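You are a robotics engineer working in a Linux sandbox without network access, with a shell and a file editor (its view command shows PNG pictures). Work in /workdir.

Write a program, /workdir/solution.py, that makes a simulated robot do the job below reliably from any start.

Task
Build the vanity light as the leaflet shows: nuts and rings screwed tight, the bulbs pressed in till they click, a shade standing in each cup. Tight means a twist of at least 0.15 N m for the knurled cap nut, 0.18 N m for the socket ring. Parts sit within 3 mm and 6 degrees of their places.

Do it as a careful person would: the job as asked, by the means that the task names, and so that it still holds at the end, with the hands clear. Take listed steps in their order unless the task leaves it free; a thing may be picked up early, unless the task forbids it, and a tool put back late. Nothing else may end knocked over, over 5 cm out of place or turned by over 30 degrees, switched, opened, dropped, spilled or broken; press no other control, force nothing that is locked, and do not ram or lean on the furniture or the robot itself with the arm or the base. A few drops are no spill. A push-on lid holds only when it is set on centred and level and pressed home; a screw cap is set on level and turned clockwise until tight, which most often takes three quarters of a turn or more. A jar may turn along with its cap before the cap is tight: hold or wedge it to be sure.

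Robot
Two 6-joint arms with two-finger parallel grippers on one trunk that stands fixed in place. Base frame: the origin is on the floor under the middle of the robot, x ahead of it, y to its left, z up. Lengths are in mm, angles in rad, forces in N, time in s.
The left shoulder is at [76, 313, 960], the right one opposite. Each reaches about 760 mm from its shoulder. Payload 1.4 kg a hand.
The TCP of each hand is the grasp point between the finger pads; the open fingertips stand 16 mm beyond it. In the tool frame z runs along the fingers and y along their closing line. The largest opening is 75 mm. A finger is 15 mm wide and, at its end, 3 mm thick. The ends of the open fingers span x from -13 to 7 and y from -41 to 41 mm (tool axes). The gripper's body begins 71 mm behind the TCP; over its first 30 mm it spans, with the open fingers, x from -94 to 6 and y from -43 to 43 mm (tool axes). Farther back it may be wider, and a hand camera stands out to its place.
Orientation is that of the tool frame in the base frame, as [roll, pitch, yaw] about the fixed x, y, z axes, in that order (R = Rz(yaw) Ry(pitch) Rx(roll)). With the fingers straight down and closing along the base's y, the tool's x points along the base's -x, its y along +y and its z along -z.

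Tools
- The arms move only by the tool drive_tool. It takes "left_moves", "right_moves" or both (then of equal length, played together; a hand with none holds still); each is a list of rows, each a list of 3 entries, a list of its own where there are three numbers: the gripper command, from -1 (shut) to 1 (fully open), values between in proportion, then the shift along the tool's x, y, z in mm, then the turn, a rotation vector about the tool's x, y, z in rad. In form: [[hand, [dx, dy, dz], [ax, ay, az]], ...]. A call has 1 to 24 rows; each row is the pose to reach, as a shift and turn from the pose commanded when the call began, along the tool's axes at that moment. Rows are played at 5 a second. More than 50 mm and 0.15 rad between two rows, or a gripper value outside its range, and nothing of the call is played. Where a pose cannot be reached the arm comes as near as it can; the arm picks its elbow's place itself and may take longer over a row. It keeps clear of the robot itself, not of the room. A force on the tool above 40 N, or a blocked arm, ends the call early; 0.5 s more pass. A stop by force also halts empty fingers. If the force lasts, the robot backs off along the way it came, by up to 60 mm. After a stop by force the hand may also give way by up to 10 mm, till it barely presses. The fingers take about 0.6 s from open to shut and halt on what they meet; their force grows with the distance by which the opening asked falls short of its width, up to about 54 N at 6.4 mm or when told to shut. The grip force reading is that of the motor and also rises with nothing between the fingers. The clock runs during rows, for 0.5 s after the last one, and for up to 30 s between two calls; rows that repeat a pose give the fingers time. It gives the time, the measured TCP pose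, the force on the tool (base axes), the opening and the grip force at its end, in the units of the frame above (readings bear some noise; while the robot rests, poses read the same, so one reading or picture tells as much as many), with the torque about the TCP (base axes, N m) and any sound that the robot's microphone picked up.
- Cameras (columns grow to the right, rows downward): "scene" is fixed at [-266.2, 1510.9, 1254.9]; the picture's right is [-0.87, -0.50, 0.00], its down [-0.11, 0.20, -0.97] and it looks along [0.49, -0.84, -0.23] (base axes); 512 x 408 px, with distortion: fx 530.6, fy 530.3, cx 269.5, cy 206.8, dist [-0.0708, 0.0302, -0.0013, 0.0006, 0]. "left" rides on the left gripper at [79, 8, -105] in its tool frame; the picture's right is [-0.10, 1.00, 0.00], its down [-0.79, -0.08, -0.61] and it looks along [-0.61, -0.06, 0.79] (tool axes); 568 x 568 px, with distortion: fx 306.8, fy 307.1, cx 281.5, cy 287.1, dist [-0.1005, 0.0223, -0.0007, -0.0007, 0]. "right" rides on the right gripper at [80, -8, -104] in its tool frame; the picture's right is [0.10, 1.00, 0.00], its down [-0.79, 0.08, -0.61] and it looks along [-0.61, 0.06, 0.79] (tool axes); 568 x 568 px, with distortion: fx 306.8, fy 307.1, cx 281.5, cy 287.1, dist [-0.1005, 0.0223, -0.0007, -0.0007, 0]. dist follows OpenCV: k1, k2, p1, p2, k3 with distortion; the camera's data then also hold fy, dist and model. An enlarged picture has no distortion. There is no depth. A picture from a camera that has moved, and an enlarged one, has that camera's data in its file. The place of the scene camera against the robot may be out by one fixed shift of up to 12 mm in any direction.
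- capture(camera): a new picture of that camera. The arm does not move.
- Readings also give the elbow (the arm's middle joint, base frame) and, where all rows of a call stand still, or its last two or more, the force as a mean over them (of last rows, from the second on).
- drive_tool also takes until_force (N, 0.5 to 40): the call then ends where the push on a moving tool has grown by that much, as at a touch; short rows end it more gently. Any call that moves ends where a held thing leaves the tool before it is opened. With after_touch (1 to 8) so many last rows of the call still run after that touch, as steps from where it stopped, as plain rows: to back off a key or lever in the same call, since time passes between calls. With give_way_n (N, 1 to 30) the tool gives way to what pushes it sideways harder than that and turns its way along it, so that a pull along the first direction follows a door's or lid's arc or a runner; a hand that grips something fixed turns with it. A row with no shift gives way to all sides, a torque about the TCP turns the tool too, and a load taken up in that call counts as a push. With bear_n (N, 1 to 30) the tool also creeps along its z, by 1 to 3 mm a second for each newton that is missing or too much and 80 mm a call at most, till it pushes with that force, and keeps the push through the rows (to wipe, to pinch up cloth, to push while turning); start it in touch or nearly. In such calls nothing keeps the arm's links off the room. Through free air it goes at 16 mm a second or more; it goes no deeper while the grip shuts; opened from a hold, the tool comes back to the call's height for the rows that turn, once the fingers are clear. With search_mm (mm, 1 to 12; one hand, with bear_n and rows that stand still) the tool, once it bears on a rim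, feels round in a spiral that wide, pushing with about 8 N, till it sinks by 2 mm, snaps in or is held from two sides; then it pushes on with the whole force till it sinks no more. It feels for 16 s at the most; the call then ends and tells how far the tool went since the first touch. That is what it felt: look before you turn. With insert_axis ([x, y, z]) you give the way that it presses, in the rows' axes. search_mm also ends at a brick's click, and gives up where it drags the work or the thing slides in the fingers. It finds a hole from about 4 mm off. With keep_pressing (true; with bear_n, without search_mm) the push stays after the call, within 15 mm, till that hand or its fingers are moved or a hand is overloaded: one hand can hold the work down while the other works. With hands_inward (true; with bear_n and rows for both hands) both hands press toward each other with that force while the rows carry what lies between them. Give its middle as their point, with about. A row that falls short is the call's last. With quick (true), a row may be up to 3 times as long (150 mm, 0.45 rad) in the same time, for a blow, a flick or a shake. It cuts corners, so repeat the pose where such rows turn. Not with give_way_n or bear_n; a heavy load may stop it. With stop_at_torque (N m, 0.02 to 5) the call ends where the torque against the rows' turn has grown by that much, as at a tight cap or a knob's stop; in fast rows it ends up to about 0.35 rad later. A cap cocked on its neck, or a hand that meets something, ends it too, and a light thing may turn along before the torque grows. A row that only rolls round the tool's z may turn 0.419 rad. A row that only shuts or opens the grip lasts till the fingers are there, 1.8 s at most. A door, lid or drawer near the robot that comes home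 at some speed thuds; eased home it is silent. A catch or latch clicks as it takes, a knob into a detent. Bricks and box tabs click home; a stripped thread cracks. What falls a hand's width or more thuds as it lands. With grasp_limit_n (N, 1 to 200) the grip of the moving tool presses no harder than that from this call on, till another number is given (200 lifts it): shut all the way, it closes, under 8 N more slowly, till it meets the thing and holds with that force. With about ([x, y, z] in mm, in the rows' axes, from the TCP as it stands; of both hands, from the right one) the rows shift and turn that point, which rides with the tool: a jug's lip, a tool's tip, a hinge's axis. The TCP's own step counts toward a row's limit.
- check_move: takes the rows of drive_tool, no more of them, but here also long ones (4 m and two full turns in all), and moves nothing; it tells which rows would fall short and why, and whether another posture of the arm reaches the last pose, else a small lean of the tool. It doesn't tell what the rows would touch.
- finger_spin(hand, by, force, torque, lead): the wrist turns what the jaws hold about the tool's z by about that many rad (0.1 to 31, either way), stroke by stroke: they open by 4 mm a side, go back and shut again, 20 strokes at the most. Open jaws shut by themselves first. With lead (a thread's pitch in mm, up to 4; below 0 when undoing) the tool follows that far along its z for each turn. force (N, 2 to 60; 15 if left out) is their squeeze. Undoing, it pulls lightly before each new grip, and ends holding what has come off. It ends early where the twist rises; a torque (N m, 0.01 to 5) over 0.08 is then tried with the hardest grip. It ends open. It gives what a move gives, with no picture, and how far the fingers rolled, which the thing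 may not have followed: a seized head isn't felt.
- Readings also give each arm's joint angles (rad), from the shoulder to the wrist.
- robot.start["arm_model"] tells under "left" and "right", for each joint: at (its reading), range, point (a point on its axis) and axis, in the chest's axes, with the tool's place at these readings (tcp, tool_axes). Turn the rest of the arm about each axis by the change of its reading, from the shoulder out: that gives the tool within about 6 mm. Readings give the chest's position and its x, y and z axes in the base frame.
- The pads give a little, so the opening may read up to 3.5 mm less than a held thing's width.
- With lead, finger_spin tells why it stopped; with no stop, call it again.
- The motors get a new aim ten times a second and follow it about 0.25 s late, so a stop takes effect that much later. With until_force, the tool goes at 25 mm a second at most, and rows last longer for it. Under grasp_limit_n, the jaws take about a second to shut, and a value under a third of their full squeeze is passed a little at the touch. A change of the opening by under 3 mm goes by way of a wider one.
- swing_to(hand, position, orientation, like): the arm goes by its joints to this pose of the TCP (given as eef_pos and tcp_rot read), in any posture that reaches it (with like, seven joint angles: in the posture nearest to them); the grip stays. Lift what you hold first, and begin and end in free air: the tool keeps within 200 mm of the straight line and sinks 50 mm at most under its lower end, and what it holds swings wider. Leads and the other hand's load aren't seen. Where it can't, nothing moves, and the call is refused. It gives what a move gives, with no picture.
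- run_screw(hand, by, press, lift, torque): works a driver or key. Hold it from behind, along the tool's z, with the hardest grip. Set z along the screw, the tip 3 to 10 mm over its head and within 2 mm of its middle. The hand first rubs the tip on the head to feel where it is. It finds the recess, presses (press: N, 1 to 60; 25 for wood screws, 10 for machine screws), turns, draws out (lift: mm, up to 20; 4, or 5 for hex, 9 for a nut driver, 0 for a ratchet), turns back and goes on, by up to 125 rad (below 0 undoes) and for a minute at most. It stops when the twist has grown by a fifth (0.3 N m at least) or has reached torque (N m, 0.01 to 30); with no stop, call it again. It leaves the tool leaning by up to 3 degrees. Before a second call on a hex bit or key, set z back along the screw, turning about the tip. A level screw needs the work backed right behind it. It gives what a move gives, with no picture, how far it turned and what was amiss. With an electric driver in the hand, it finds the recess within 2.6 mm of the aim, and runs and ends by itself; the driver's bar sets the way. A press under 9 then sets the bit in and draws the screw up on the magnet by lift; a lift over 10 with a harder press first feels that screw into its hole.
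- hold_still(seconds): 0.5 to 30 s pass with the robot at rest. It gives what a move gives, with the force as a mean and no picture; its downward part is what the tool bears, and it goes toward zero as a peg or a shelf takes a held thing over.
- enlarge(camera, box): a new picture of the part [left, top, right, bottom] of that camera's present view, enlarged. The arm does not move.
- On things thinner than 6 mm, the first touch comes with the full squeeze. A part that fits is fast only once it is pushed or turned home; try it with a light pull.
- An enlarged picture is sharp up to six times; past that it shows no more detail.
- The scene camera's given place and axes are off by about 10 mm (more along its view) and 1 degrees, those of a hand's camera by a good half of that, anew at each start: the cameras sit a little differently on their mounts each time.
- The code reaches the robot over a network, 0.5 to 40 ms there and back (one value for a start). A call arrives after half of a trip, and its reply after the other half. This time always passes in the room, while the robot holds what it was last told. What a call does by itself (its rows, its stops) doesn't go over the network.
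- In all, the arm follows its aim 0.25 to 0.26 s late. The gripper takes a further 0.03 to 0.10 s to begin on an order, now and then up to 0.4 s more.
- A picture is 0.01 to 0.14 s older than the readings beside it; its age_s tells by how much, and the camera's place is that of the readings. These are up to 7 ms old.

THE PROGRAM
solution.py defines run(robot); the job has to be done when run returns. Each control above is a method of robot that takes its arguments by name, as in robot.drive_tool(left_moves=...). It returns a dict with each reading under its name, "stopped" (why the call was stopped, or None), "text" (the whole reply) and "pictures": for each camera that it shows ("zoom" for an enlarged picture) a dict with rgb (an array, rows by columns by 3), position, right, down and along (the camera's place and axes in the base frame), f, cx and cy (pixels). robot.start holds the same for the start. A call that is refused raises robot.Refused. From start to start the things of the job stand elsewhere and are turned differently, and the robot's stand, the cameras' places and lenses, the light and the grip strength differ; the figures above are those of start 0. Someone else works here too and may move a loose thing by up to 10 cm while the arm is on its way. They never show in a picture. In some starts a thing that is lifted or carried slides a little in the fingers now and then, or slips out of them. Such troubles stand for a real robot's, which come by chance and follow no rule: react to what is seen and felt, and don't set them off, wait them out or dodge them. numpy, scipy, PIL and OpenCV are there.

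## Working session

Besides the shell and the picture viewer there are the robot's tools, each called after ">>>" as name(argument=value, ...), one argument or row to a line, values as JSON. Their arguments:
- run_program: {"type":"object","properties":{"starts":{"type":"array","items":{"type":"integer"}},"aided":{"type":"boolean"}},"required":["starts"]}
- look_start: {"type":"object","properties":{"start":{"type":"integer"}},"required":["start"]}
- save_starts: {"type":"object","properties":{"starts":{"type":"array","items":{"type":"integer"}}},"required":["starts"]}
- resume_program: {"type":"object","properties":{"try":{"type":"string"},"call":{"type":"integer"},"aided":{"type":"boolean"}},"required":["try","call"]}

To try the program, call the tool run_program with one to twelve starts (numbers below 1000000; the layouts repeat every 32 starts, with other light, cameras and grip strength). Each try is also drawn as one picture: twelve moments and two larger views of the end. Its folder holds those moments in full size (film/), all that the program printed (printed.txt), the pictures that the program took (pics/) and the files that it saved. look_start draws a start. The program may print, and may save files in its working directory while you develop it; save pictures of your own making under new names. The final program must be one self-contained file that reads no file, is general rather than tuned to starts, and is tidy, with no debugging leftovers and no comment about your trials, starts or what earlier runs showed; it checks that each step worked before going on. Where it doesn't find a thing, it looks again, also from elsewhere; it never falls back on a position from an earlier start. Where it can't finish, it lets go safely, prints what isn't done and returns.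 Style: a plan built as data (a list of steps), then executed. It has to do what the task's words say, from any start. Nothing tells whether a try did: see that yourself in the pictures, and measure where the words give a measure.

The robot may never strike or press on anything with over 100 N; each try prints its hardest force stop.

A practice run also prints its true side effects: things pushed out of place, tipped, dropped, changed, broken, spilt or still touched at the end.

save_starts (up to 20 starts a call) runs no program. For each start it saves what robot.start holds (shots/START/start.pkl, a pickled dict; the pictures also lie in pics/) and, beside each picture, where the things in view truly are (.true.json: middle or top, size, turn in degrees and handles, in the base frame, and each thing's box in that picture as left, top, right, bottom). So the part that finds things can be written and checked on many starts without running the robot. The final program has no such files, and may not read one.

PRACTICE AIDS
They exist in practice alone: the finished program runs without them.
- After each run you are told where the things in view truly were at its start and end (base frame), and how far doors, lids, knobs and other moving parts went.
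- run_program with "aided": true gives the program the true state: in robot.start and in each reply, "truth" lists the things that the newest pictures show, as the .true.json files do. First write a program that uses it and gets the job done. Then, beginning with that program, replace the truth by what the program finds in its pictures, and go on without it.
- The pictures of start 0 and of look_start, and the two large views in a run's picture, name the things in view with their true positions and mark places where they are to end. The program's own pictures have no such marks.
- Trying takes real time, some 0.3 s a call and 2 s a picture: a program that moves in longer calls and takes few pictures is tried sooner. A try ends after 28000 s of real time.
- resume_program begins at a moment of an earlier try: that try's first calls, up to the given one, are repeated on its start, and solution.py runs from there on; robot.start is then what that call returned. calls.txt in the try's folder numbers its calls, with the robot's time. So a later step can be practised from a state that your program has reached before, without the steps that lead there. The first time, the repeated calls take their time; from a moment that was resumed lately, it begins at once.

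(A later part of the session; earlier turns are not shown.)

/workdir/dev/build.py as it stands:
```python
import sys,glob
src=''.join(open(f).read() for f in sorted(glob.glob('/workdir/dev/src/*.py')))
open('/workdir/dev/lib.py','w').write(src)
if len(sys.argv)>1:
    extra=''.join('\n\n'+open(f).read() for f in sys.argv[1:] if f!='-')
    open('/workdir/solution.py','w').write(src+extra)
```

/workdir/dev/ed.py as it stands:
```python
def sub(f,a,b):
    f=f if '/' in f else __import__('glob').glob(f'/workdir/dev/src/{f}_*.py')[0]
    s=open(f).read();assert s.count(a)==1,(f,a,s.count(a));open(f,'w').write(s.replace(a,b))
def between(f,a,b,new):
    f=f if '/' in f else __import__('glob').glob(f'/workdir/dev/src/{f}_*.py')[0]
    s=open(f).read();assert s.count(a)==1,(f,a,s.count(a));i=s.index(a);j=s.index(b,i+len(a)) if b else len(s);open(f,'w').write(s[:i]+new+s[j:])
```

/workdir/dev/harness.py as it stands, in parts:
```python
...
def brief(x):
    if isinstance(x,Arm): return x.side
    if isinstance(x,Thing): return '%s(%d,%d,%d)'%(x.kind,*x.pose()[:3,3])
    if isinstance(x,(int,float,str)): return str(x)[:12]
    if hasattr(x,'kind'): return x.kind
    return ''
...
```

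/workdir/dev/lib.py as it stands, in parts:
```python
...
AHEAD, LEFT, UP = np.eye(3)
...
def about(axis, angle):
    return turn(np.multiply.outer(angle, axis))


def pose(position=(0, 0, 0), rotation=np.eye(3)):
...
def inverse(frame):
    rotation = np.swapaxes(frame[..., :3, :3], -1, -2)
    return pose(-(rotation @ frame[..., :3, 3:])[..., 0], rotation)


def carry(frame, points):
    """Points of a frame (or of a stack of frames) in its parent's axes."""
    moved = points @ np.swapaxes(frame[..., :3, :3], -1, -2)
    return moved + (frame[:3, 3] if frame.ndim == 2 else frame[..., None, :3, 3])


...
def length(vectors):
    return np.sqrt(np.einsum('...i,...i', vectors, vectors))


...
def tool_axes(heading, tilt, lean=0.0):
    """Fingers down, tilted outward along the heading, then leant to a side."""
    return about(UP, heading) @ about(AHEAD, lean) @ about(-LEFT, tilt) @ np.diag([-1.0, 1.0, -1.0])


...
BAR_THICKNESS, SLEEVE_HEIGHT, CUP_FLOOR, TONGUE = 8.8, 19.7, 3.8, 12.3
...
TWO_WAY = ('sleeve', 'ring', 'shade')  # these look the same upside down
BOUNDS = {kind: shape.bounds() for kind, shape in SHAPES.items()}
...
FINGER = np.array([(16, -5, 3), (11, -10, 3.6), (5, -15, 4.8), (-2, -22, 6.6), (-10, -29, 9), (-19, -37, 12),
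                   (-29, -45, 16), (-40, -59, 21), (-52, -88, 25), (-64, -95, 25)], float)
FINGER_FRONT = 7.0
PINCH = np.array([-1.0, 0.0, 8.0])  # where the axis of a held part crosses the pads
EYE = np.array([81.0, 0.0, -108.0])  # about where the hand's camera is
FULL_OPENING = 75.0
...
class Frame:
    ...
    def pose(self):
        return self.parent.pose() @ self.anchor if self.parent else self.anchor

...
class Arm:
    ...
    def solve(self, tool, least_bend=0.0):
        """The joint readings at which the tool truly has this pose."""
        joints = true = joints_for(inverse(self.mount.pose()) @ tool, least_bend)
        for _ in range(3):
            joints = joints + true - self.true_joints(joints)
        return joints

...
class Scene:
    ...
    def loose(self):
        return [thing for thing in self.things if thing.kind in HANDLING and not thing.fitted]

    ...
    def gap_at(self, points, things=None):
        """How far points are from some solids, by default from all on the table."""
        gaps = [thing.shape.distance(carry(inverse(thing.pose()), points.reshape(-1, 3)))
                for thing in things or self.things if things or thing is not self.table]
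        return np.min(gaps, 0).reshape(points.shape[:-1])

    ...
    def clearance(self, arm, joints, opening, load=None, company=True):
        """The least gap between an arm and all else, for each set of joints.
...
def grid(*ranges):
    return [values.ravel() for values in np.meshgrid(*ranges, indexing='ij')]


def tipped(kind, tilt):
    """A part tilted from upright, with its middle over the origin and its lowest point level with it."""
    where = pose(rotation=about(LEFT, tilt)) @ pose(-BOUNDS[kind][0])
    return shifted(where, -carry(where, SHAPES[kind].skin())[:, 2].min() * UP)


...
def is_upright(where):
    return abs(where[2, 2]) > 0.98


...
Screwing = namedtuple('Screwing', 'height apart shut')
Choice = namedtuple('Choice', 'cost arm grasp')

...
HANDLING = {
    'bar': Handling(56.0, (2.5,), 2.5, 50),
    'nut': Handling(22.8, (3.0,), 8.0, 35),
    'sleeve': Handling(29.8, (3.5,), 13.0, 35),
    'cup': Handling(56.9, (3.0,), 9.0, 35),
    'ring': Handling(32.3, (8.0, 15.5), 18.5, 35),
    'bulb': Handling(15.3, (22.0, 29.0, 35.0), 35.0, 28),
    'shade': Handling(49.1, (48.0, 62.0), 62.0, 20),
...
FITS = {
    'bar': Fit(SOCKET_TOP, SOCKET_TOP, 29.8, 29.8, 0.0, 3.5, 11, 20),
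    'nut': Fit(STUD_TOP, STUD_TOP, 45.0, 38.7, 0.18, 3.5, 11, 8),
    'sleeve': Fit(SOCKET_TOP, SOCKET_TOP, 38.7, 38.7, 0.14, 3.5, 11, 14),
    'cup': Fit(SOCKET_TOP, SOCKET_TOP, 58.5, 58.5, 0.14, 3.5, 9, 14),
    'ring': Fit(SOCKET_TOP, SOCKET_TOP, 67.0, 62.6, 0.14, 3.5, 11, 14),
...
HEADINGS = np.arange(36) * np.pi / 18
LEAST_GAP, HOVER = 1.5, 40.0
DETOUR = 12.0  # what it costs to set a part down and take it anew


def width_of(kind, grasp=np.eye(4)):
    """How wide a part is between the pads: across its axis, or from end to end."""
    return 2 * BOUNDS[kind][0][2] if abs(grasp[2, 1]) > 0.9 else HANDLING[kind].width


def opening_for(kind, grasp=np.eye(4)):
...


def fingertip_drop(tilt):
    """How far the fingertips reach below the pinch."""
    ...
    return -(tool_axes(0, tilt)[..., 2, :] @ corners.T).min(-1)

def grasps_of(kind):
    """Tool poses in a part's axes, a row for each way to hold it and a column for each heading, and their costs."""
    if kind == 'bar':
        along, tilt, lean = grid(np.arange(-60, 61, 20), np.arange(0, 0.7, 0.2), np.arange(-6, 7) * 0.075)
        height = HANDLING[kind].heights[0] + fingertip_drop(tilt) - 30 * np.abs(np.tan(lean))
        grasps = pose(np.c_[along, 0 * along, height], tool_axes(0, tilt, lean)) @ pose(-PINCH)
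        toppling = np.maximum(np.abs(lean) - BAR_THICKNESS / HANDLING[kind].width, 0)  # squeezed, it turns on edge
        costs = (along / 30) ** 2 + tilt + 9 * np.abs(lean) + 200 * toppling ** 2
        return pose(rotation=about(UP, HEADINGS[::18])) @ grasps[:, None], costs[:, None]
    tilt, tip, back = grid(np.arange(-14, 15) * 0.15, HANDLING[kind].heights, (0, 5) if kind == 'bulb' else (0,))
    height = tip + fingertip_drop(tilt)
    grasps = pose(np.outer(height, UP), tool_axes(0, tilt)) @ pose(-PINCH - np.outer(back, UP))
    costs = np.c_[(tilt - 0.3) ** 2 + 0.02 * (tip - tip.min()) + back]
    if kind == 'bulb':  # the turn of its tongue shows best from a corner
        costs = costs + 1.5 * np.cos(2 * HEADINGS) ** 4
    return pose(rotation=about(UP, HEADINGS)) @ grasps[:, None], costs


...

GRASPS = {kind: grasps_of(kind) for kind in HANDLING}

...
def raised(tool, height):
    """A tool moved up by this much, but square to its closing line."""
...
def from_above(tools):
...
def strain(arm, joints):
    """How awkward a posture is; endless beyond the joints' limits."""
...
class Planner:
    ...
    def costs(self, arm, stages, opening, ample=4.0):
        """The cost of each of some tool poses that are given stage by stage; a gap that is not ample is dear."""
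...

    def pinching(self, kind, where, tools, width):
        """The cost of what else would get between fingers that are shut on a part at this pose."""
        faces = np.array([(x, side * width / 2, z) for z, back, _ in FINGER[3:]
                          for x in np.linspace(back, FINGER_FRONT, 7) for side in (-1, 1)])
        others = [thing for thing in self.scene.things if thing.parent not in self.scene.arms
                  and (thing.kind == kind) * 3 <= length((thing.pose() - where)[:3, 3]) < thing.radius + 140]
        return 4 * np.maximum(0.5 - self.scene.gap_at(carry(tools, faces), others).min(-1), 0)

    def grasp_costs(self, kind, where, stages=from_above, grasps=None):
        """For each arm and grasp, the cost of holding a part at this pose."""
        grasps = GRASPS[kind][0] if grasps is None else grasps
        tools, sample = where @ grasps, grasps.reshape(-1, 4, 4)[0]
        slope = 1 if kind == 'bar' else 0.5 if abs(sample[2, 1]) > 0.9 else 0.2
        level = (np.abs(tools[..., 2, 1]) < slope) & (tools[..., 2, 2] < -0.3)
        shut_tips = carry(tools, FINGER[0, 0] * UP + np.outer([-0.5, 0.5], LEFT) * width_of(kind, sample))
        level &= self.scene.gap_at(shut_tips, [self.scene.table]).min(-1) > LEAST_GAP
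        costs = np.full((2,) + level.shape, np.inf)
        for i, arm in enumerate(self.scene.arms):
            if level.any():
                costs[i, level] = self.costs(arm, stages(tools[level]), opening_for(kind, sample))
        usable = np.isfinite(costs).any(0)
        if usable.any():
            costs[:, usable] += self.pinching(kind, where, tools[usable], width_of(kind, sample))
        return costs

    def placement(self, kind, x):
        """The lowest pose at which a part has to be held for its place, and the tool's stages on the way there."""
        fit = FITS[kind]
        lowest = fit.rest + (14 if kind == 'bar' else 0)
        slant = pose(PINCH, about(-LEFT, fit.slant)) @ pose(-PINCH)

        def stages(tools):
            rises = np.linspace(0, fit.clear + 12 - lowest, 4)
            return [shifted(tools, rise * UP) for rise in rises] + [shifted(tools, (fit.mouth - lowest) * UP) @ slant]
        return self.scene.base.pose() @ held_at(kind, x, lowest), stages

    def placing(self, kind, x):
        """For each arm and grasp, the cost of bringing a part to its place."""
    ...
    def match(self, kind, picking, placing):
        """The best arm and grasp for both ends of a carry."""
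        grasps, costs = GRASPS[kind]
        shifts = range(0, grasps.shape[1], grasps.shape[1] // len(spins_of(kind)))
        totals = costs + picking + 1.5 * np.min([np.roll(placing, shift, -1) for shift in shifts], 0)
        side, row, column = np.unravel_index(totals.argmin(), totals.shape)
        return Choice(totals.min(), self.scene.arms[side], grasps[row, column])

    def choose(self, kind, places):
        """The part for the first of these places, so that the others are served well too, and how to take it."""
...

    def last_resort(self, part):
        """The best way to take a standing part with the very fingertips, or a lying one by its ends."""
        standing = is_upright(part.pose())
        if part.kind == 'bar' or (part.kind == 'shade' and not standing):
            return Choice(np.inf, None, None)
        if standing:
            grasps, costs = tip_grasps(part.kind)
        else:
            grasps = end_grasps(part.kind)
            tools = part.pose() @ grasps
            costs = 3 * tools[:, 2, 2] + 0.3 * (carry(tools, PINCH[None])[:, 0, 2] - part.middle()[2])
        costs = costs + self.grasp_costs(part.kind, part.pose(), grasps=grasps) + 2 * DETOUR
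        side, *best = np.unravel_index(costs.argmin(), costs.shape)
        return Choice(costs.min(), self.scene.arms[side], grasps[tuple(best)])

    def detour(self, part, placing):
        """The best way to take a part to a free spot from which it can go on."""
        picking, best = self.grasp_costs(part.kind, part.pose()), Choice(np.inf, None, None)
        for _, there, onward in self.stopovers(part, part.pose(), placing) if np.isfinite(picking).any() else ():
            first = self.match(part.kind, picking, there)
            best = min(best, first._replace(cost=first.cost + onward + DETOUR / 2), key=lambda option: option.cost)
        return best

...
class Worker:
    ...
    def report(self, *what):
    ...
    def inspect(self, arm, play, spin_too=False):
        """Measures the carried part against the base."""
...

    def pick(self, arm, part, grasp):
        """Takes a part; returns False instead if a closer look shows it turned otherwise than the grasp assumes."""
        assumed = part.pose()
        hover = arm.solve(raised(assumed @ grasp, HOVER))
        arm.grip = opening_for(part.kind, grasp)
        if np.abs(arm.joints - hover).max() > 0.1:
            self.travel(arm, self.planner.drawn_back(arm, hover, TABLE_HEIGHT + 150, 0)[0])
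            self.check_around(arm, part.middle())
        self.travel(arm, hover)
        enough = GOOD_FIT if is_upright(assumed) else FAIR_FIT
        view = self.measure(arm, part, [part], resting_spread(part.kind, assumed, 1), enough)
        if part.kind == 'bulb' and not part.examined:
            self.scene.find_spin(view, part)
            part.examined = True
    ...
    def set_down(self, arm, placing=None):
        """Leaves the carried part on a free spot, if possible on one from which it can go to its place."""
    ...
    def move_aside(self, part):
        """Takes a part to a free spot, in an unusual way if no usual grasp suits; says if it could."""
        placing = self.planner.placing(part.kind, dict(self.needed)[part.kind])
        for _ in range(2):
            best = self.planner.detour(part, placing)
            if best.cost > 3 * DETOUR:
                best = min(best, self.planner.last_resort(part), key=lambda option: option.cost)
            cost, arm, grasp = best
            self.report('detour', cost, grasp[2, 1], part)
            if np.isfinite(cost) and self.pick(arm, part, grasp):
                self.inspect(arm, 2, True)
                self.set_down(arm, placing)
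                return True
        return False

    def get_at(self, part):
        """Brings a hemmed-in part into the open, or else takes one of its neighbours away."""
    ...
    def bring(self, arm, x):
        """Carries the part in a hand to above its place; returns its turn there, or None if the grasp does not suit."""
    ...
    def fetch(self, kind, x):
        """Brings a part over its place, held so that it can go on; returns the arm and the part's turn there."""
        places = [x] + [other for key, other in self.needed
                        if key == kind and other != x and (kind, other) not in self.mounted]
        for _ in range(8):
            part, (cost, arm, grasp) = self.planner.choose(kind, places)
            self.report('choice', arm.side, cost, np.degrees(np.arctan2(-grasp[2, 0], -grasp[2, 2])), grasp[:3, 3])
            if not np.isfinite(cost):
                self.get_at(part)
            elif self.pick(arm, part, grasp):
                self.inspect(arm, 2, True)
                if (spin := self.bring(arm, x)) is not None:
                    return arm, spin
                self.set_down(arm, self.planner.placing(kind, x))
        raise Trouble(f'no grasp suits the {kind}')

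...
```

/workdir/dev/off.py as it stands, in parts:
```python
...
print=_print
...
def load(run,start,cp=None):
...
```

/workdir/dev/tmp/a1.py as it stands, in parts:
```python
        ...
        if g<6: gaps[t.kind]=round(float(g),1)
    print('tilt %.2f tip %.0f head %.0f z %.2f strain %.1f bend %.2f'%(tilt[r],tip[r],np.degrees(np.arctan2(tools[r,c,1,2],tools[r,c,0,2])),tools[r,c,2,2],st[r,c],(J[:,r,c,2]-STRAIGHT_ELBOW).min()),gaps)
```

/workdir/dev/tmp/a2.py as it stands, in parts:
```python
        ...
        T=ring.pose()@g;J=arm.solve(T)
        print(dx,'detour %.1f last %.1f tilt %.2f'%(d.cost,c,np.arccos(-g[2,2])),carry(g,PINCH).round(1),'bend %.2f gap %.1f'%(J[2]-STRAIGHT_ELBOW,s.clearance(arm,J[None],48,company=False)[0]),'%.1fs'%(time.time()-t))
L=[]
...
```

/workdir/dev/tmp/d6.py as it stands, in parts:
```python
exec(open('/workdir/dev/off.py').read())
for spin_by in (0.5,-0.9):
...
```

```bash
cd /workdir/runs; grep -A60 "scene \[" 055_start31/log.txt | cut -c1-420; grep "scene \[\|LEAST" 055_start26/log.txt | cut -c1-600; grep -n "RACK_TOP =" ../dev/src/*.py; grep -n "RACK_TOP" ../dev/src/b_shapes.py | head -3; sed -n 150,200p ../dev/src/b_shapes.py
```

```text
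  53  107.2 scene ['base(594,68,739)', 'bar(377,32,739)', 'shade(540,-182,740)', 'shade(400,-202,740)', 'shade(733,-201,740)', 'cup(525,350,739)', 'cup(413,262,739)', 'cup(374,361,739)', 'sleeve(501,211,739)', 'ring(457,129,739)', 'ring(496,-64,740)', 'ring(454,-137,740)', 'sleeve(635,353,739)', 'sleeve(716,334,739)', 'nut(536,263,739)', 'nut(449,1,740)', 'bulb(594,-167,740)', 'bulb(537,28,740)', 'table(315,69,740)',
  53  107.2 LEAST [(np.float64(-0.03), np.float64(0.35)), (np.float64(-0.011), np.float64(0.21))]
  53  107.2 STEP 0 make room
  53  107.2 CHECKPOINT step 0 cpu 68
  53  107.2 move_aside bulb(636,61,739)
  53  107.2   >> detour 29.95 0.00  TRUE [-57. -40.] foot 0 tilt 0 yaw -106 BEL [42.1 -7. ] -0.4
  53  107.2 pick left bulb(636,61,739) 
  54  140.1   mv l 10 at [ 630.   62.  890.] asked [-236.   91.   81. -489.  635.  954.] err [-2. -3.  2.  3.  2. -1.] [-1.1 -0.3  0.4] lag [ -3.  24.  11. -18.   9.  12.] F [-1.5, 0.6, 1.8] w 31.20
  54  140.1 check_around left 
  55  140.1   see l wide bas0.71 sha0.55
  56  141.8   mv l 3 at [ 630.   64.  826.] asked [   1.   48.  147. -198.   -1.    2.] err [ 3. 14. -9.  6. -2.  3.] [-0.2  1.4 -5.7] lag [  2.   7.  22. -21.  -9.   8.] F [2.1, -0.4, 1.5] w 31.20
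  57  141.8   see l zoom 
  57  141.8   SPIN 117.78 117.78
  58  143.6   mv l 4 at [ 631.   61.  796.] asked [  -4.   39.   53. -111.    1.   -2.] err [ -1.   4. -10.  15.   3.  -1.] [-0.9  0.1 -0.8] lag [ -3.  17.  23. -30.   8. -10.] F [-1.2, 1.0, 1.9] w 31.20
  59  143.6   see l zoom 
  60  145.2   mv l 3 at [ 631.   62.  794.] asked [ 0.  8.  0.  0.  0.  0.] err [ 1. -4. -2. -1. -2. -2.] [ 1.5  0.1  2.9] lag [-1. 25. -1.  1.  2.  2.] F [-4.0, 2.4, 1.1] w 31.20
  62  147.0   >> grasp [ 0.51 -0.59  2.45 -0.39 -0.46  0.08] 
  63  148.5   grip l (0, 28) 15.10 25.10
  64  150.2   mv l 4 at [ 630.   62.  792.] asked [  0. -59. -49. 108.  -0.  -0.] err [  0.  58.  36. -89.  -2.   3.] [  0.1   0.2 -37. ] lag [ -0. -87. -56. 102.   2.  -3.] F [5.1, -0.6, -16.7] w 15.30
  64  150.2 let_go left  40.0
  66  153.3   mv l 4 at [ 626.   63.  825.] asked [  0. -60. -49. 108.  -0.  -0.] err [ 0.  5. -4.  5.  1.  0.] [-0.5  0.5 -2. ] lag [ -0. -32. -15.  10.  -1.  -0.] F [-1.0, 0.5, -2.5] w 31.00
  66  153.3 TROUBLE in pick the bulb does not come up
  66  153.3 PRINT make room: the bulb does not come up
  66  153.3 PRINT END False 66
  40   59.9 scene ['base(573,16,740)', 'bar(346,26,739)', 'shade(433,-201,740)', 'shade(540,-217,739)', 'shade(660,-269,739)', 'cup(492,300,739)', 'cup(590,311,739)', 'cup(403,320,739)', 'ring(495,-131,740)', 'sleeve(520,100,739)', 'sleeve(425,224,739)', 'ring(409,-121,740)', 'sleeve(675,325,739)', 'ring(359,-250,740)', 'nut(426,-5,740)', 'nut(426,-58,740)', 'bulb(448,123,739)', 'bulb(323,299,739)', 'bulb(486,-287,740)', 'table(293,18,740)', 'left leaflet(645,216,741)', 'right leaflet(641,-185,741)', 'rack(483,17,740)']
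  40   59.9 LEAST [(np.float64(0.044), np.float64(0.42)), (np.float64(0.072), np.float64(0.54))]
141:RACK_TOP, PAN_TOP, STUD_TOP, SOCKET_TOP = 12.8, 29.1, 49.5, 91.4
206:    'rack': Shape().box(78, 14.9, 0, RACK_TOP, (24, 8, 3)),
        base.circle(10.45, SOCKET_TOP, x).circle(10.45, 81, x, 20)
        for side in (-1, 1):
            base.line((x - 6.2, side * 2.7, SOCKET_TOP), (x + 6.2, side * 2.7, SOCKET_TOP), 4)
            base.line((x + side * 6.2, -2.7, SOCKET_TOP), (x + side * 6.2, 2.7, SOCKET_TOP), 2)
    for x in STUDS:
        base.solid(Tube(2.85, PAN_TOP, STUD_TOP, at=(x, 0))).wall(2.85, PAN_TOP, STUD_TOP, x, 8)
    return base


def bar_shape():
    bar = Shape().box(165, 28, 0, BAR_THICKNESS, (36, 10, 2))
    for x in SOCKETS:
        bar.circle(11.2, BAR_THICKNESS, x)
    for x in STUDS:
        bar.circle(3.8, BAR_THICKNESS, x, 10)
    return bar


def bulb_shape():
    bulb = Shape().box(6.35, 2.3, 0.15, TONGUE, (6, 3, 7)).solid(Tube(7.8, TONGUE, 45.9))
    bulb.circle(7.93, TONGUE, count=20).circle(7.7, 21, count=20).wall(7.93, TONGUE, 21, count=4)
    return bulb.wall(7.64, 21, 45.9).dome(7.64, 45.9, 7.4)


def table_shape():
    """The table top; its origin is the middle of the near edge."""
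    table = Shape().solid(Hull(corners_of((0, -340, -45), (900, 340, 0))))
    return table.line((0, -330, 0), (0, 330, 0), 120).line((0, 340, 0), (500, 340, 0), 30).line(
        (0, -340, 0), (500, -340, 0), 30)


def leaflet_shape(side):
    """One half of the leaflet on its stand; its origin is the lower corner."""
    profile = [(0, 0), (150, 280), (450, 280), (450, 0)]
    half = Shape().solid(Hull([(x, y, z) for x, z in profile for y in (0, -side * 240)]))
    return half.line((0, 0, 0), (107, 0, 200), 40).line((0, 0, 1), (0, -side * 80, 1), 24)


def fingers_shape():
    """The outline of the open fingers as their own camera sees it, in tool axes."""
    fingers = Shape()
    corners = np.array([(-36.2, 0, -26), (-16, 0, 4.6), (-5.5, 0, 16), (7, 0, 16),
                        (7, 2.3, 16), (7, 7.1, -10.6), (7, 13.3, -26)])
    for side in (-1, 1):
        outline = (corners + 37.5 * LEFT) * [1, side, 1]
        for start, end, count in zip(outline, outline[1:], (14, 6, 4, 1, 16, 8)):
            fingers.line(start, end, count)
    return fingers.solid(Tube(1, -80, -79))


SHAPES = {
```

```bash
cd /workdir/dev/tmp; cat > e1.py <<'E'
exec(open('/workdir/dev/off.py').read())
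w=load(55,31);s=w.scene;P=w.planner
print([brief(t) for t in s.things[-6:]])
b=max((p for p in s.loose() if p.kind=='bulb'),key=lambda p:p.pose()[0,3])
G,C=GRASPS['bulb'];c=P.grasp_costs('bulb',b.pose());tools=b.pose()@G
def show(i,T,tot):
    arm=s.arms[i];J=arm.solve(np.array(from_above(T)))
    eye=carry(T,EYE)
    print(arm.side,'cost %.1f'%tot,'pinch %.1f'%P.pinching('bulb',b.pose(),T[None],15.3)[0],'gap',s.clearance(arm,J,31.3,company=False),'tilt %.2f'%np.arccos(-T[2,2]),'head %.2f'%np.arctan2(T[1,2],T[0,2]),'close',T[:2,1],'pinch at',carry(T,PINCH)-b.pose()[:3,3],'strain %.1f'%strain(arm,J).max())
cc,arm,g=P.detour(b,P.placing('bulb',110));show(s.arms.index(arm),b.pose()@g,cc);print()
for k in np.argsort(c.ravel())[:14]:
    i,r,col=np.unravel_index(k,c.shape);show(i,tools[r,col],c[i,r,col])
print(np.isfinite(c).sum());cc,arm,g=P.last_resort(b);show(s.arms.index(arm),b.pose()@g,cc)
E
python3 e1.py
```

```text
['bulb(537,28,740)', 'table(315,69,740)', 'left leaflet(664,269,742)', 'right leaflet(658,-132,741)', 'rack(504,68,740)', 'bulb(636,61,739)']
left cost 29.9 pinch 15.6 gap [  3.2    5.09  15.46] tilt 0.76 head -0.20 close [ 0.21  0.98] pinch at [-0.32 -0.33 46.3 ] strain 0.7

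left cost 22.1 pinch 17.5 gap [  3.48   3.72  11.68] tilt 0.91 head -0.21 close [ 0.21  0.98] pinch at [-4.16  0.48 49.32] strain 0.2
left cost 22.6 pinch 15.6 gap [  3.2    5.09  15.46] tilt 0.76 head -0.20 close [ 0.21  0.98] pinch at [-0.32 -0.33 46.3 ] strain 0.7
left cost 22.6 pinch 17.7 gap [ 3.43  3.59  8.77] tilt 0.91 head -0.21 close [ 0.21  0.98] pinch at [-4.12  0.52 43.33] strain 0.2
left cost 23.2 pinch 17.8 gap [ 3.36  3.52  4.33] tilt 0.91 head -0.21 close [ 0.21  0.98] pinch at [-4.08  0.57 36.33] strain 0.2
left cost 24.5 pinch 19.2 gap [ 3.36  3.52  8.04] tilt 1.06 head -0.21 close [ 0.21  0.98] pinch at [-4.57  0.58 48.38] strain 0.1
left cost 24.9 pinch 15.7 gap [  2.85   3.53  12.35] tilt 0.76 head -0.20 close [ 0.21  0.98] pinch at [-0.27 -0.28 40.3 ] strain 0.7
left cost 24.9 pinch 19.3 gap [ 3.31  3.48  4.04] tilt 1.06 head -0.21 close [ 0.21  0.98] pinch at [-4.53  0.62 42.38] strain 0.1
left cost 25.1 pinch 18.5 gap [ 3.16  3.33  7.16] tilt 1.06 head -0.21 close [ 0.21  0.98] pinch at [-0.31 -0.32 45.92] strain 0.1
left cost 28.3 pinch 19.8 gap [  2.94   5.53  16.04] tilt 0.76 head -0.20 close [ 0.21  0.98] pinch at [-3.67  0.37 49.95] strain 0.7
left cost 28.8 pinch 20.2 gap [  2.86   3.03  12.31] tilt 0.91 head -0.21 close [ 0.21  0.98] pinch at [-0.32 -0.33 46.24] strain 0.2
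left cost 28.8 pinch 20.0 gap [  2.89   3.37  12.01] tilt 0.76 head -0.20 close [ 0.21  0.98] pinch at [-3.63  0.41 43.95] strain 0.6
left cost 34.5 pinch 20.4 gap [ 2.01  2.98  7.61] tilt 0.91 head -0.21 close [ 0.21  0.98] pinch at [-0.27 -0.28 40.24] strain 0.2
right cost inf pinch 35.6 gap [-7.01  3.28 13.76] tilt 2.09 head -2.13 close [ 0.85 -0.53] pinch at [  2.06   3.4   35.38] strain inf
right cost inf pinch 32.0 gap [-8.26  2.13 12.72] tilt 2.09 head -1.96 close [ 0.93 -0.38] pinch at [  1.39   3.75  35.38] strain inf
12
left cost 46.3 pinch 15.7 gap [  3.16   3.54  13.62] tilt 0.76 head -0.20 close [ 0.21  0.98] pinch at [-0.29 -0.3  42.3 ] strain 0.7
```

```bash
cd /workdir/dev; sed -n 190,214p src/b_shapes.py | tail -16; grep -n "opening_for\|end_grasps\|tip_grasps\|highest" src/*.py | grep -v lowest; grep -n "def tipped" -A10 src/*.py; cd tmp; cat > e2.py <<'E'
exec(open('/workdir/dev/off.py').read())
w=load(55,31);s=w.scene;P=w.planner
b=max((p for p in s.loose() if p.kind=='bulb'),key=lambda p:p.pose()[0,3])
tilt,tip,back,aside=grid(np.arange(-0.6,1.3,0.05),(35,40),(0,5),(0,5))
h=tip+fingertip_drop(tilt)-back*np.cos(tilt)
G=pose(np.outer(h,UP),tool_axes(0,tilt))@pose(-PINCH-np.outer(back,UP)-np.outer(aside,AHEAD))
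G=pose(rotation=about(UP,np.arange(72)*np.pi/36))@G[:,None];tools=b.pose()@G
for op in (31.3,23.3):
  for arm in s.arms:
    t=time.time();c=P.costs(arm,from_above(tools.reshape(-1,4,4)),op).reshape(G.shape[:2]);ok=np.isfinite(c)
    if not ok.any(): print(op,arm.side,'none');continue
    p=np.zeros(c.shape);p[ok]=P.pinching('bulb',b.pose(),tools[ok],15.3);c=c+p;c[p>8]=np.inf
    print(op,arm.side,ok.sum(),np.isfinite(c).sum(),'%.1fs'%(time.time()-t))
    for k in np.argsort(c.ravel())[:6]:
        r,col=np.unravel_index(k,c.shape);T=tools[r,col];J=arm.solve(np.array(from_above(T)))
        if np.isfinite(c[r,col]): print('  cost %.1f pinch %.1f'%(c[r,col],p[r,col]),'tilt %.2f'%tilt[r],tip[r],back[r],aside[r],'head %.2f'%np.arctan2(T[1,2],T[0,2]),s.clearance(arm,J,op,company=False),J[0])
E
python3 e2.py
```

```text
SHAPES = {
    'fingers': fingers_shape(),
    'base': base_shape(),
    'table': table_shape(),
    'left leaflet': leaflet_shape(1),
    'right leaflet': leaflet_shape(-1),
    'rack': Shape().box(78, 14.9, 0, RACK_TOP, (24, 8, 3)),
    'bar': bar_shape(),
    'nut': (Shape().circle(9.9, 0).circle(11.15, 1.5).wall(11.3, 1.5, 14.1)
            .solid(Tube(11.3, 1.5, 14.1)).dome(10.7, 14.1, 5.2)),
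    'sleeve': Shape().tube(14.9, 11.26, SLEEVE_HEIGHT),
    'cup': Shape().tube(28.45, 26.3, 15.85).circle(11.3, CUP_FLOOR).solid(Tube(28, 0, CUP_FLOOR, 11.3)),
    'ring': Shape().tube(16.15, 10.83, 25.6),
    'bulb': bulb_shape(),
    'shade': Shape().tube(24.54, 20.8, 84.6),
src/h_planning.py:7:Handling = namedtuple('Handling', 'width heights highest squeeze')
src/h_planning.py:49:def opening_for(kind, grasp=np.eye(4)):
src/h_planning.py:77:def end_grasps(kind):
src/h_planning.py:83:def tip_grasps(kind):
src/h_planning.py:86:    height = HANDLING[kind].highest - lower + fingertip_drop(tilt) - back * np.cos(tilt)
src/h_planning.py:170:                costs[i, level] = self.costs(arm, stages(tools[level]), opening_for(kind, sample))
src/h_planning.py:221:            grasps, costs = tip_grasps(part.kind)
src/h_planning.py:223:            grasps = end_grasps(part.kind)
src/h_planning.py:294:        costs = self.costs(arm, stages(where @ spins @ grasp), opening_for(kind, grasp), 2.0)
src/i_skills.py:203:        arm.grip = opening_for(part.kind, grasp)
src/i_skills.py:242:        opening = opening_for(part.kind, inverse(part.anchor))
src/i_skills.py:370:        openings = (arm.opening, opening_for(arm.held.kind))
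src/g_survey.py:22:def tipped(kind, tilt):
src/g_survey.py-23-    """A part tilted from upright, with its middle over the origin and its lowest point level with it."""
src/g_survey.py-24-    where = pose(rotation=about(LEFT, tilt)) @ pose(-BOUNDS[kind][0])
src/g_survey.py-25-    return shifted(where, -carry(where, SHAPES[kind].skin())[:, 2].min() * UP)
src/g_survey.py-26-
src/g_survey.py-27-
src/g_survey.py-28-def fallen_poses(kind):
src/g_survey.py-29-    """The ways in which a part can lie when it does not stand upright."""
src/g_survey.py-30-    tilts = {'bulb': (1.57, 1.15), 'nut': (1.57, 2.3), 'cup': ()}.get(kind, (1.57,))
src/g_survey.py-31-    yaws = np.arange(0, 2 * np.pi if kind in ('bulb', 'nut') else np.pi, np.pi / 8)
src/g_survey.py-32-    poses = [pose(rotation=about(UP, yaw)) @ tipped(kind, tilt) for tilt in tilts for yaw in yaws]
31.3 left 157 13 0.8s
  cost 4.2 pinch 0.0 tilt 0.65 40 0 5 head -0.20 [  5.45  13.71  25.44] [-0.42  1.22 -0.84 -0.99  0.15  0.17]
  cost 4.3 pinch 0.3 tilt 0.70 40 0 5 head -0.20 [  3.78  12.22  24.53] [-0.42  1.15 -0.68 -1.13  0.16  0.17]
  cost 6.7 pinch 0.6 tilt 0.65 40 0 5 head -0.29 [  3.73  11.71  23.96] [-0.41  1.21 -0.82 -1.01  0.09  0.09]
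  cost 7.6 pinch 1.4 tilt 0.70 40 0 5 head -0.12 [  3.48  11.94  24.41] [-0.43  1.16 -0.71 -1.1   0.22  0.25]
  cost 7.7 pinch 4.3 tilt 0.65 40 5 5 head -0.20 [  5.03  11.78  23.14] [-0.42  1.2  -0.8  -1.01  0.15  0.17]
  cost 10.0 pinch 5.6 tilt 0.65 40 5 5 head -0.12 [  4.57  11.53  22.94] [-0.43  1.21 -0.83 -0.98  0.2   0.25]
31.3 right 12 0 0.6s
23.3 left 4 4 0.7s
  cost 6.7 pinch 0.0 tilt 0.65 40 0 5 head -0.20 [  3.73  11.8   24.11] [-0.42  1.22 -0.84 -0.99  0.15  0.17]
  cost 15.4 pinch 0.3 tilt 0.70 40 0 5 head -0.20 [  2.07  10.17  23.33] [-0.42  1.15 -0.68 -1.13  0.16  0.17]
  cost 16.6 pinch 1.4 tilt 0.70 40 0 5 head -0.12 [  2.11   9.96  23.22] [-0.43  1.16 -0.71 -1.1   0.22  0.25]
  cost 23.4 pinch 4.3 tilt 0.65 40 5 5 head -0.20 [  1.68   9.81  21.73] [-0.42  1.2  -0.8  -1.01  0.15  0.17]
23.3 right 9 9 0.6s
  cost 7.8 pinch 0.0 tilt 0.95 40 5 5 head 1.01 [ 3.18  6.63  9.18] [ 0.48  1.29 -0.82 -1.36  0.41  0.34]
  cost 11.7 pinch 0.0 tilt 1.00 40 5 0 head 1.01 [  2.47   6.53  10.29] [ 0.47  1.24 -0.67 -1.51  0.43  0.32]
  cost 14.4 pinch 0.0 tilt 1.00 40 5 5 head 1.01 [ 2.07  7.1   8.9 ] [ 0.47  1.25 -0.7  -1.49  0.43  0.32]
  cost 15.3 pinch 0.0 tilt 0.90 40 5 5 head 1.01 [  2.33   6.23  11.06] [ 0.49  1.35 -0.98 -1.21  0.39  0.35]
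  cost 16.3 pinch 0.0 tilt 0.95 40 5 0 head 1.01 [  1.84   6.5   10.47] [ 0.48  1.28 -0.78 -1.38  0.41  0.34]
  cost 16.3 pinch 0.0 tilt 0.95 35 5 0 head 1.01 [ 1.84  5.9   9.96] [ 0.48  1.29 -0.78 -1.39  0.41  0.34]
```

```bash
cd /workdir/dev; cat > _e.py <<'E'
from ed import *
sub('h',"Choice = namedtuple('Choice', 'cost arm grasp')","Choice = namedtuple('Choice', 'cost arm grasp slack')")
sub('h',"(22.0, 29.0, 35.0), 35.0, 28)","(22.0, 29.0, 35.0), 43.0, 28)")
sub('h',"LEAST_GAP, HOVER = 1.5, 40.0\n","LEAST_GAP, HOVER = 1.5, 40.0\nSLACK = 16.0  # how much wider than a part the fingers open\n")
sub('h','''def opening_for(kind, grasp=np.eye(4)):
    return min(width_of(kind, grasp) + (10 if abs(grasp[2, 1]) > 0.9 else 16), FULL_OPENING)
''','''def opening_for(kind, grasp=np.eye(4), slack=SLACK):
    return min(width_of(kind, grasp) + slack, FULL_OPENING)
''')
between('h','def grasps_of(kind):','GRASPS = {','''def all_round(height, tilt, back, aside=0.0):
    """For each heading, tool poses across a part's axis, which meets the pads this far beyond and beside the pinch."""
    on_pads = PINCH + np.outer(back, UP) + np.outer(aside, AHEAD)
    grasps = pose(np.outer(height, UP), tool_axes(0, tilt)) @ pose(-on_pads)
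    return pose(rotation=about(UP, HEADINGS)) @ grasps[:, None]


def grasps_of(kind):
    """Tool poses in a part's axes, a row for each way to hold it and a column for each heading, and their costs."""
    if kind == 'bar':
        along, tilt, lean = grid(np.arange(-60, 61, 20), np.arange(0, 0.7, 0.2), np.arange(-6, 7) * 0.075)
        height = HANDLING[kind].heights[0] + fingertip_drop(tilt) - 30 * np.abs(np.tan(lean))
        grasps = pose(np.c_[along, 0 * along, height], tool_axes(0, tilt, lean)) @ pose(-PINCH)
        toppling = np.maximum(np.abs(lean) - BAR_THICKNESS / HANDLING[kind].width, 0)  # squeezed, it turns on edge
        costs = (along / 30) ** 2 + tilt + 9 * np.abs(lean) + 200 * toppling ** 2
        return pose(rotation=about(UP, HEADINGS[::18])) @ grasps[:, None], costs[:, None]
    tilt, tip, back = grid(np.arange(-14, 15) * 0.15, HANDLING[kind].heights, (0, 5) if kind == 'bulb' else (0,))
    costs = np.c_[(tilt - 0.3) ** 2 + 0.02 * (tip - tip.min()) + back]
    if kind == 'bulb':  # the turn of its tongue shows best from a corner
        costs = costs + 1.5 * np.cos(2 * HEADINGS) ** 4
    return all_round(tip + fingertip_drop(tilt), tilt, back), costs


def end_grasps(kind):
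    """Tool poses that hold a lying part by its ends, and their costs."""
    side, tilt, back = grid([-1, 1], HEADINGS, np.array([0, 1, 2]) * (4 if kind in TWO_WAY else 2.5))
    axes = about(AHEAD, side * np.pi / 2) @ about(LEFT, tilt)
    return pose(BOUNDS[kind][0], axes) @ pose(-PINCH - np.outer(back, UP)), 3 + 0.3 * back


def side_grasps(kind):
    """Tool poses that hold a lying part anywhere along it, even with the very fingertips, and their costs."""
    side, tilt, share, back = grid([-1, 1], np.arange(6, 15) * 0.15, (0.6, 1, 1.4), (0, 2.5, 5))
    return all_round(share * BOUNDS[kind][0][2], side * tilt, back), np.c_[0.5 * back + 2 * np.abs(share - 1)]


def tip_grasps(kind):
    """Tool poses that hold a standing part near its top with the edge of the fingertips, and their costs."""
    tilts = np.r_[np.arange(0, 0.6, 0.1), np.arange(0.6, 1.3, 0.025)]
    tilt, lower, back, aside = grid(tilts, (0, 2, 4), (0, 2.5, 5), (0, 5))
    height = HANDLING[kind].highest - lower + fingertip_drop(tilt) - back * np.cos(tilt) - aside * np.sin(tilt)
    return all_round(height, tilt, back, aside), np.c_[0.3 * (back + aside - lower)]


''')
between('h','    def pinching(','    def placement(','''    def pinching(self, kind, where, tools, width):
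        """The cost of what else would get between fingers that are shut on a part at this pose."""
        faces = np.array([(x, side * width / 2, z) for z, back, _ in FINGER[3:]
                          for x in np.linspace(back, FINGER_FRONT, 7) for side in (-1, 1)])
        others = [thing for thing in self.scene.things if thing.parent not in self.scene.arms
                  and (thing.kind == kind) * 3 <= length((thing.pose() - where)[:3, 3]) < thing.radius + 140]
        gaps = self.scene.gap_at(carry(tools, faces), others).min(-1)
        return np.where(gaps > -2, 4 * np.maximum(0.5 - gaps, 0), np.inf)

    def grasp_costs(self, kind, where, stages=from_above, grasps=None, slack=SLACK):
        """For each arm and grasp, the cost of holding a part at this pose; by default for the usual grasps."""
        slope = 1 if kind == 'bar' else 0.2 if grasps is None else 0.5
        grasps = GRASPS[kind][0] if grasps is None else grasps
        tools, sample = where @ grasps, grasps.reshape(-1, 4, 4)[0]
        level = (np.abs(tools[..., 2, 1]) < slope) & (tools[..., 2, 2] < -0.3)
        shut_tips = carry(tools, FINGER[0, 0] * UP + np.outer([-0.5, 0.5], LEFT) * width_of(kind, sample))
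        level &= self.scene.gap_at(shut_tips, [self.scene.table]).min(-1) > LEAST_GAP
        costs = np.full((2,) + level.shape, np.inf)
        for i, arm in enumerate(self.scene.arms):
            if level.any():
                costs[i, level] = self.costs(arm, stages(tools[level]), opening_for(kind, sample, slack))
        usable = np.isfinite(costs).any(0)
        if usable.any():
            costs[:, usable] += self.pinching(kind, where, tools[usable], width_of(kind, sample))
        return costs

''')
sub('h',"return Choice(totals.min(), self.scene.arms[side], grasps[row, column])","return Choice(totals.min(), self.scene.arms[side], grasps[row, column], SLACK)")
between('h','    def last_resort(','    def detour(','''    def last_resort(self, part):
        """The best unusual way to take a part that is hard to get at."""
        kind, where, options = part.kind, part.pose(), [NO_CHOICE]
        ways = [tip_grasps] if is_upright(where) else [side_grasps] if kind == 'shade' else [side_grasps, end_grasps]
        for way, slack in product(ways, (SLACK, SLACK / 2)) if kind != 'bar' else ():
            grasps, costs = way(kind)
            costs = costs + 6 * np.abs((where @ grasps)[..., 2, 1]) + 0.3 * (SLACK - slack) + 2 * DETOUR
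            costs = costs + self.grasp_costs(kind, where, from_above, grasps, slack)
            side, *best = np.unravel_index(costs.argmin(), costs.shape)
            options.append(Choice(costs.min(), self.scene.arms[side], grasps[tuple(best)], slack))
        return min(options, key=lambda option: option.cost)

''')
sub('h',"picking, best = self.grasp_costs(part.kind, part.pose()), Choice(np.inf, None, None)","picking, best = self.grasp_costs(part.kind, part.pose()), NO_CHOICE")
sub('h',"DETOUR = 12.0  # what it costs to set a part down and take it anew\n","DETOUR = 12.0  # what it costs to set a part down and take it anew\nNO_CHOICE = Choice(np.inf, None, np.eye(4), SLACK)\n")
sub('i','''    def pick(self, arm, part, grasp):
        """Takes a part; returns False instead if a closer look shows it turned otherwise than the grasp assumes."""
        assumed = part.pose()
        hover = arm.solve(raised(assumed @ grasp, HOVER))
        arm.grip = opening_for(part.kind, grasp)
''','''    def pick(self, part, choice):
        """Takes a part; returns False instead if a closer look shows it turned otherwise than the grasp assumes."""
        assumed, arm, grasp = part.pose(), choice.arm, choice.grasp
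        hover = arm.solve(raised(assumed @ grasp, HOVER))
        arm.grip = opening_for(part.kind, grasp, choice.slack)
''')
sub('i','''            cost, arm, grasp = best
            self.report('detour', cost, grasp[2, 1], part)
            if np.isfinite(cost) and self.pick(arm, part, grasp):
                self.inspect(arm, 2, True)
                self.set_down(arm, placing)
''','''            self.report('detour', best.cost, best.grasp[2, 1], best.slack, part)
            if np.isfinite(best.cost) and self.pick(part, best):
                self.inspect(best.arm, 2, True)
                self.set_down(best.arm, placing)
''')
sub('i','''            part, (cost, arm, grasp) = self.planner.choose(kind, places)
            self.report('choice', arm.side, cost, np.degrees(np.arctan2(-grasp[2, 0], -grasp[2, 2])), grasp[:3, 3])
            if not np.isfinite(cost):
                self.get_at(part)
            elif self.pick(arm, part, grasp):
                self.inspect(arm, 2, True)
                if (spin := self.bring(arm, x)) is not None:
                    return arm, spin
                self.set_down(arm, self.planner.placing(kind, x))
''','''            part, choice = self.planner.choose(kind, places)
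            self.report('choice', choice.arm.side, choice.cost, np.arccos(-choice.grasp[2, 2]), choice.grasp[:3, 3])
            if choice.cost > 3 * DETOUR:
                self.get_at(part)
            elif self.pick(part, choice):
                self.inspect(choice.arm, 2, True)
                if (spin := self.bring(choice.arm, x)) is not None:
                    return choice.arm, spin
                self.set_down(choice.arm, self.planner.placing(kind, x))
''')
E
python3 _e.py; python3 build.py; cd tmp; cat > e3.py <<'E'
exec(open('/workdir/dev/off.py').read())
def show(s,P,b,ch):
    if ch.arm is None or not np.isfinite(ch.cost): return 'none'
    T=b.pose()@ch.grasp;J=ch.arm.solve(np.array(from_above(T)));op=opening_for(b.kind,ch.grasp,ch.slack)
    tips=carry(T,np.array([(7,0,16),(-5,0,16.)]))[:,2].min()-740
    return '%s cost %.1f slack %d ends %d gap %s tilt %.2f slope %.2f tips %.1f'%(ch.arm.side,ch.cost,ch.slack,abs(ch.grasp[2,1])>.9,s.clearance(ch.arm,J,op,company=False),np.arccos(-T[2,2]),T[2,1],tips)
if __name__=='__main__':
    for run,st,kind in((55,31,'bulb'),(49,25,'ring')):
        w=load(run,st);s=w.scene;P=w.planner
        b=max((p for p in s.loose() if p.kind==kind),key=lambda p:p.pose()[0,3]);t=time.time()
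        print(st,P.detour(b,P.placing(kind,110)).cost,show(s,P,b,P.last_resort(b)),'%.1fs'%(time.time()-t))
    w=load(55,26);s=w.scene;P=w.planner
    bar=[p for p in s.loose() if p.kind=='bar'][0];bar.anchor=pose((0,0,FITS['bar'].seat));bar.fitted=True
    n1,n2=[p for p in s.loose() if p.kind=='nut'];n2.anchor=pose((-55,0,38.7));n2.fitted=True
    for yaw in (-40,-30,-20,20,30,40,140,150,160,200,210,220):
        n1.anchor=inverse(s.base.pose())@pose((465-17,37-4,740),about(UP,np.radians(yaw)))@tipped('nut',np.pi/2);t=time.time()
        print(yaw,'usual %.1f'%P.grasp_costs('nut',n1.pose()).min(),show(s,P,n1,P.last_resort(n1)),'%.1fs'%(time.time()-t))
E
python3 e3.py
```

```text
31 inf left cost 28.7 slack 16 ends 0 gap [  4.48  12.9   25.04] tilt 0.68 slope 0.01 tips 42.7 5.7s
25 inf right cost 41.4 slack 16 ends 0 gap [  7.8   15.21  30.  ] tilt 1.02 slope -0.00 tips 18.3 2.3s
-40 usual 4.0 left cost 26.6 slack 16 ends 0 gap [  4.94  11.11  25.45] tilt 0.53 slope -0.00 tips 2.5 0.6s
-30 usual 1.5 left cost 25.7 slack 16 ends 0 gap [  4.67  10.84  24.81] tilt 0.23 slope -0.00 tips 1.7 0.6s
-20 usual 1.0 left cost 25.0 slack 16 ends 0 gap [  4.67  10.71  24.76] tilt 0.23 slope -0.00 tips 1.7 0.6s
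20 usual 1.1 left cost 25.1 slack 16 ends 0 gap [  4.68  10.71  24.76] tilt 0.23 slope -0.00 tips 1.7 0.6s
30 usual 0.9 left cost 25.9 slack 16 ends 0 gap [  5.52  11.15  25.52] tilt 0.23 slope 0.00 tips 2.6 0.8s
40 usual 1.3 right cost 26.8 slack 16 ends 0 gap [  4.74  11.11  25.45] tilt 0.53 slope -0.00 tips 2.5 0.6s
140 usual 11.2 left cost 26.7 slack 16 ends 0 gap [  5.    11.1   25.13] tilt 0.67 slope 0.00 tips 2.0 0.7s
150 usual 1.7 left cost 25.7 slack 16 ends 0 gap [  4.72  12.04  25.39] tilt 0.22 slope 0.00 tips 1.7 0.7s
160 usual 1.2 left cost 25.0 slack 16 ends 0 gap [  4.72  10.85  24.85] tilt 0.22 slope 0.00 tips 1.7 0.8s
200 usual 1.5 left cost 25.1 slack 16 ends 0 gap [  4.73  10.85  24.85] tilt 0.22 slope 0.00 tips 1.7 0.6s
210 usual 1.3 left cost 25.9 slack 16 ends 0 gap [  5.57  11.27  25.59] tilt 0.22 slope 0.00 tips 2.6 0.7s
220 usual 12.5 right cost 26.6 slack 16 ends 0 gap [  5.01  11.1   25.13] tilt 0.67 slope 0.00 tips 2.0 0.7s
```

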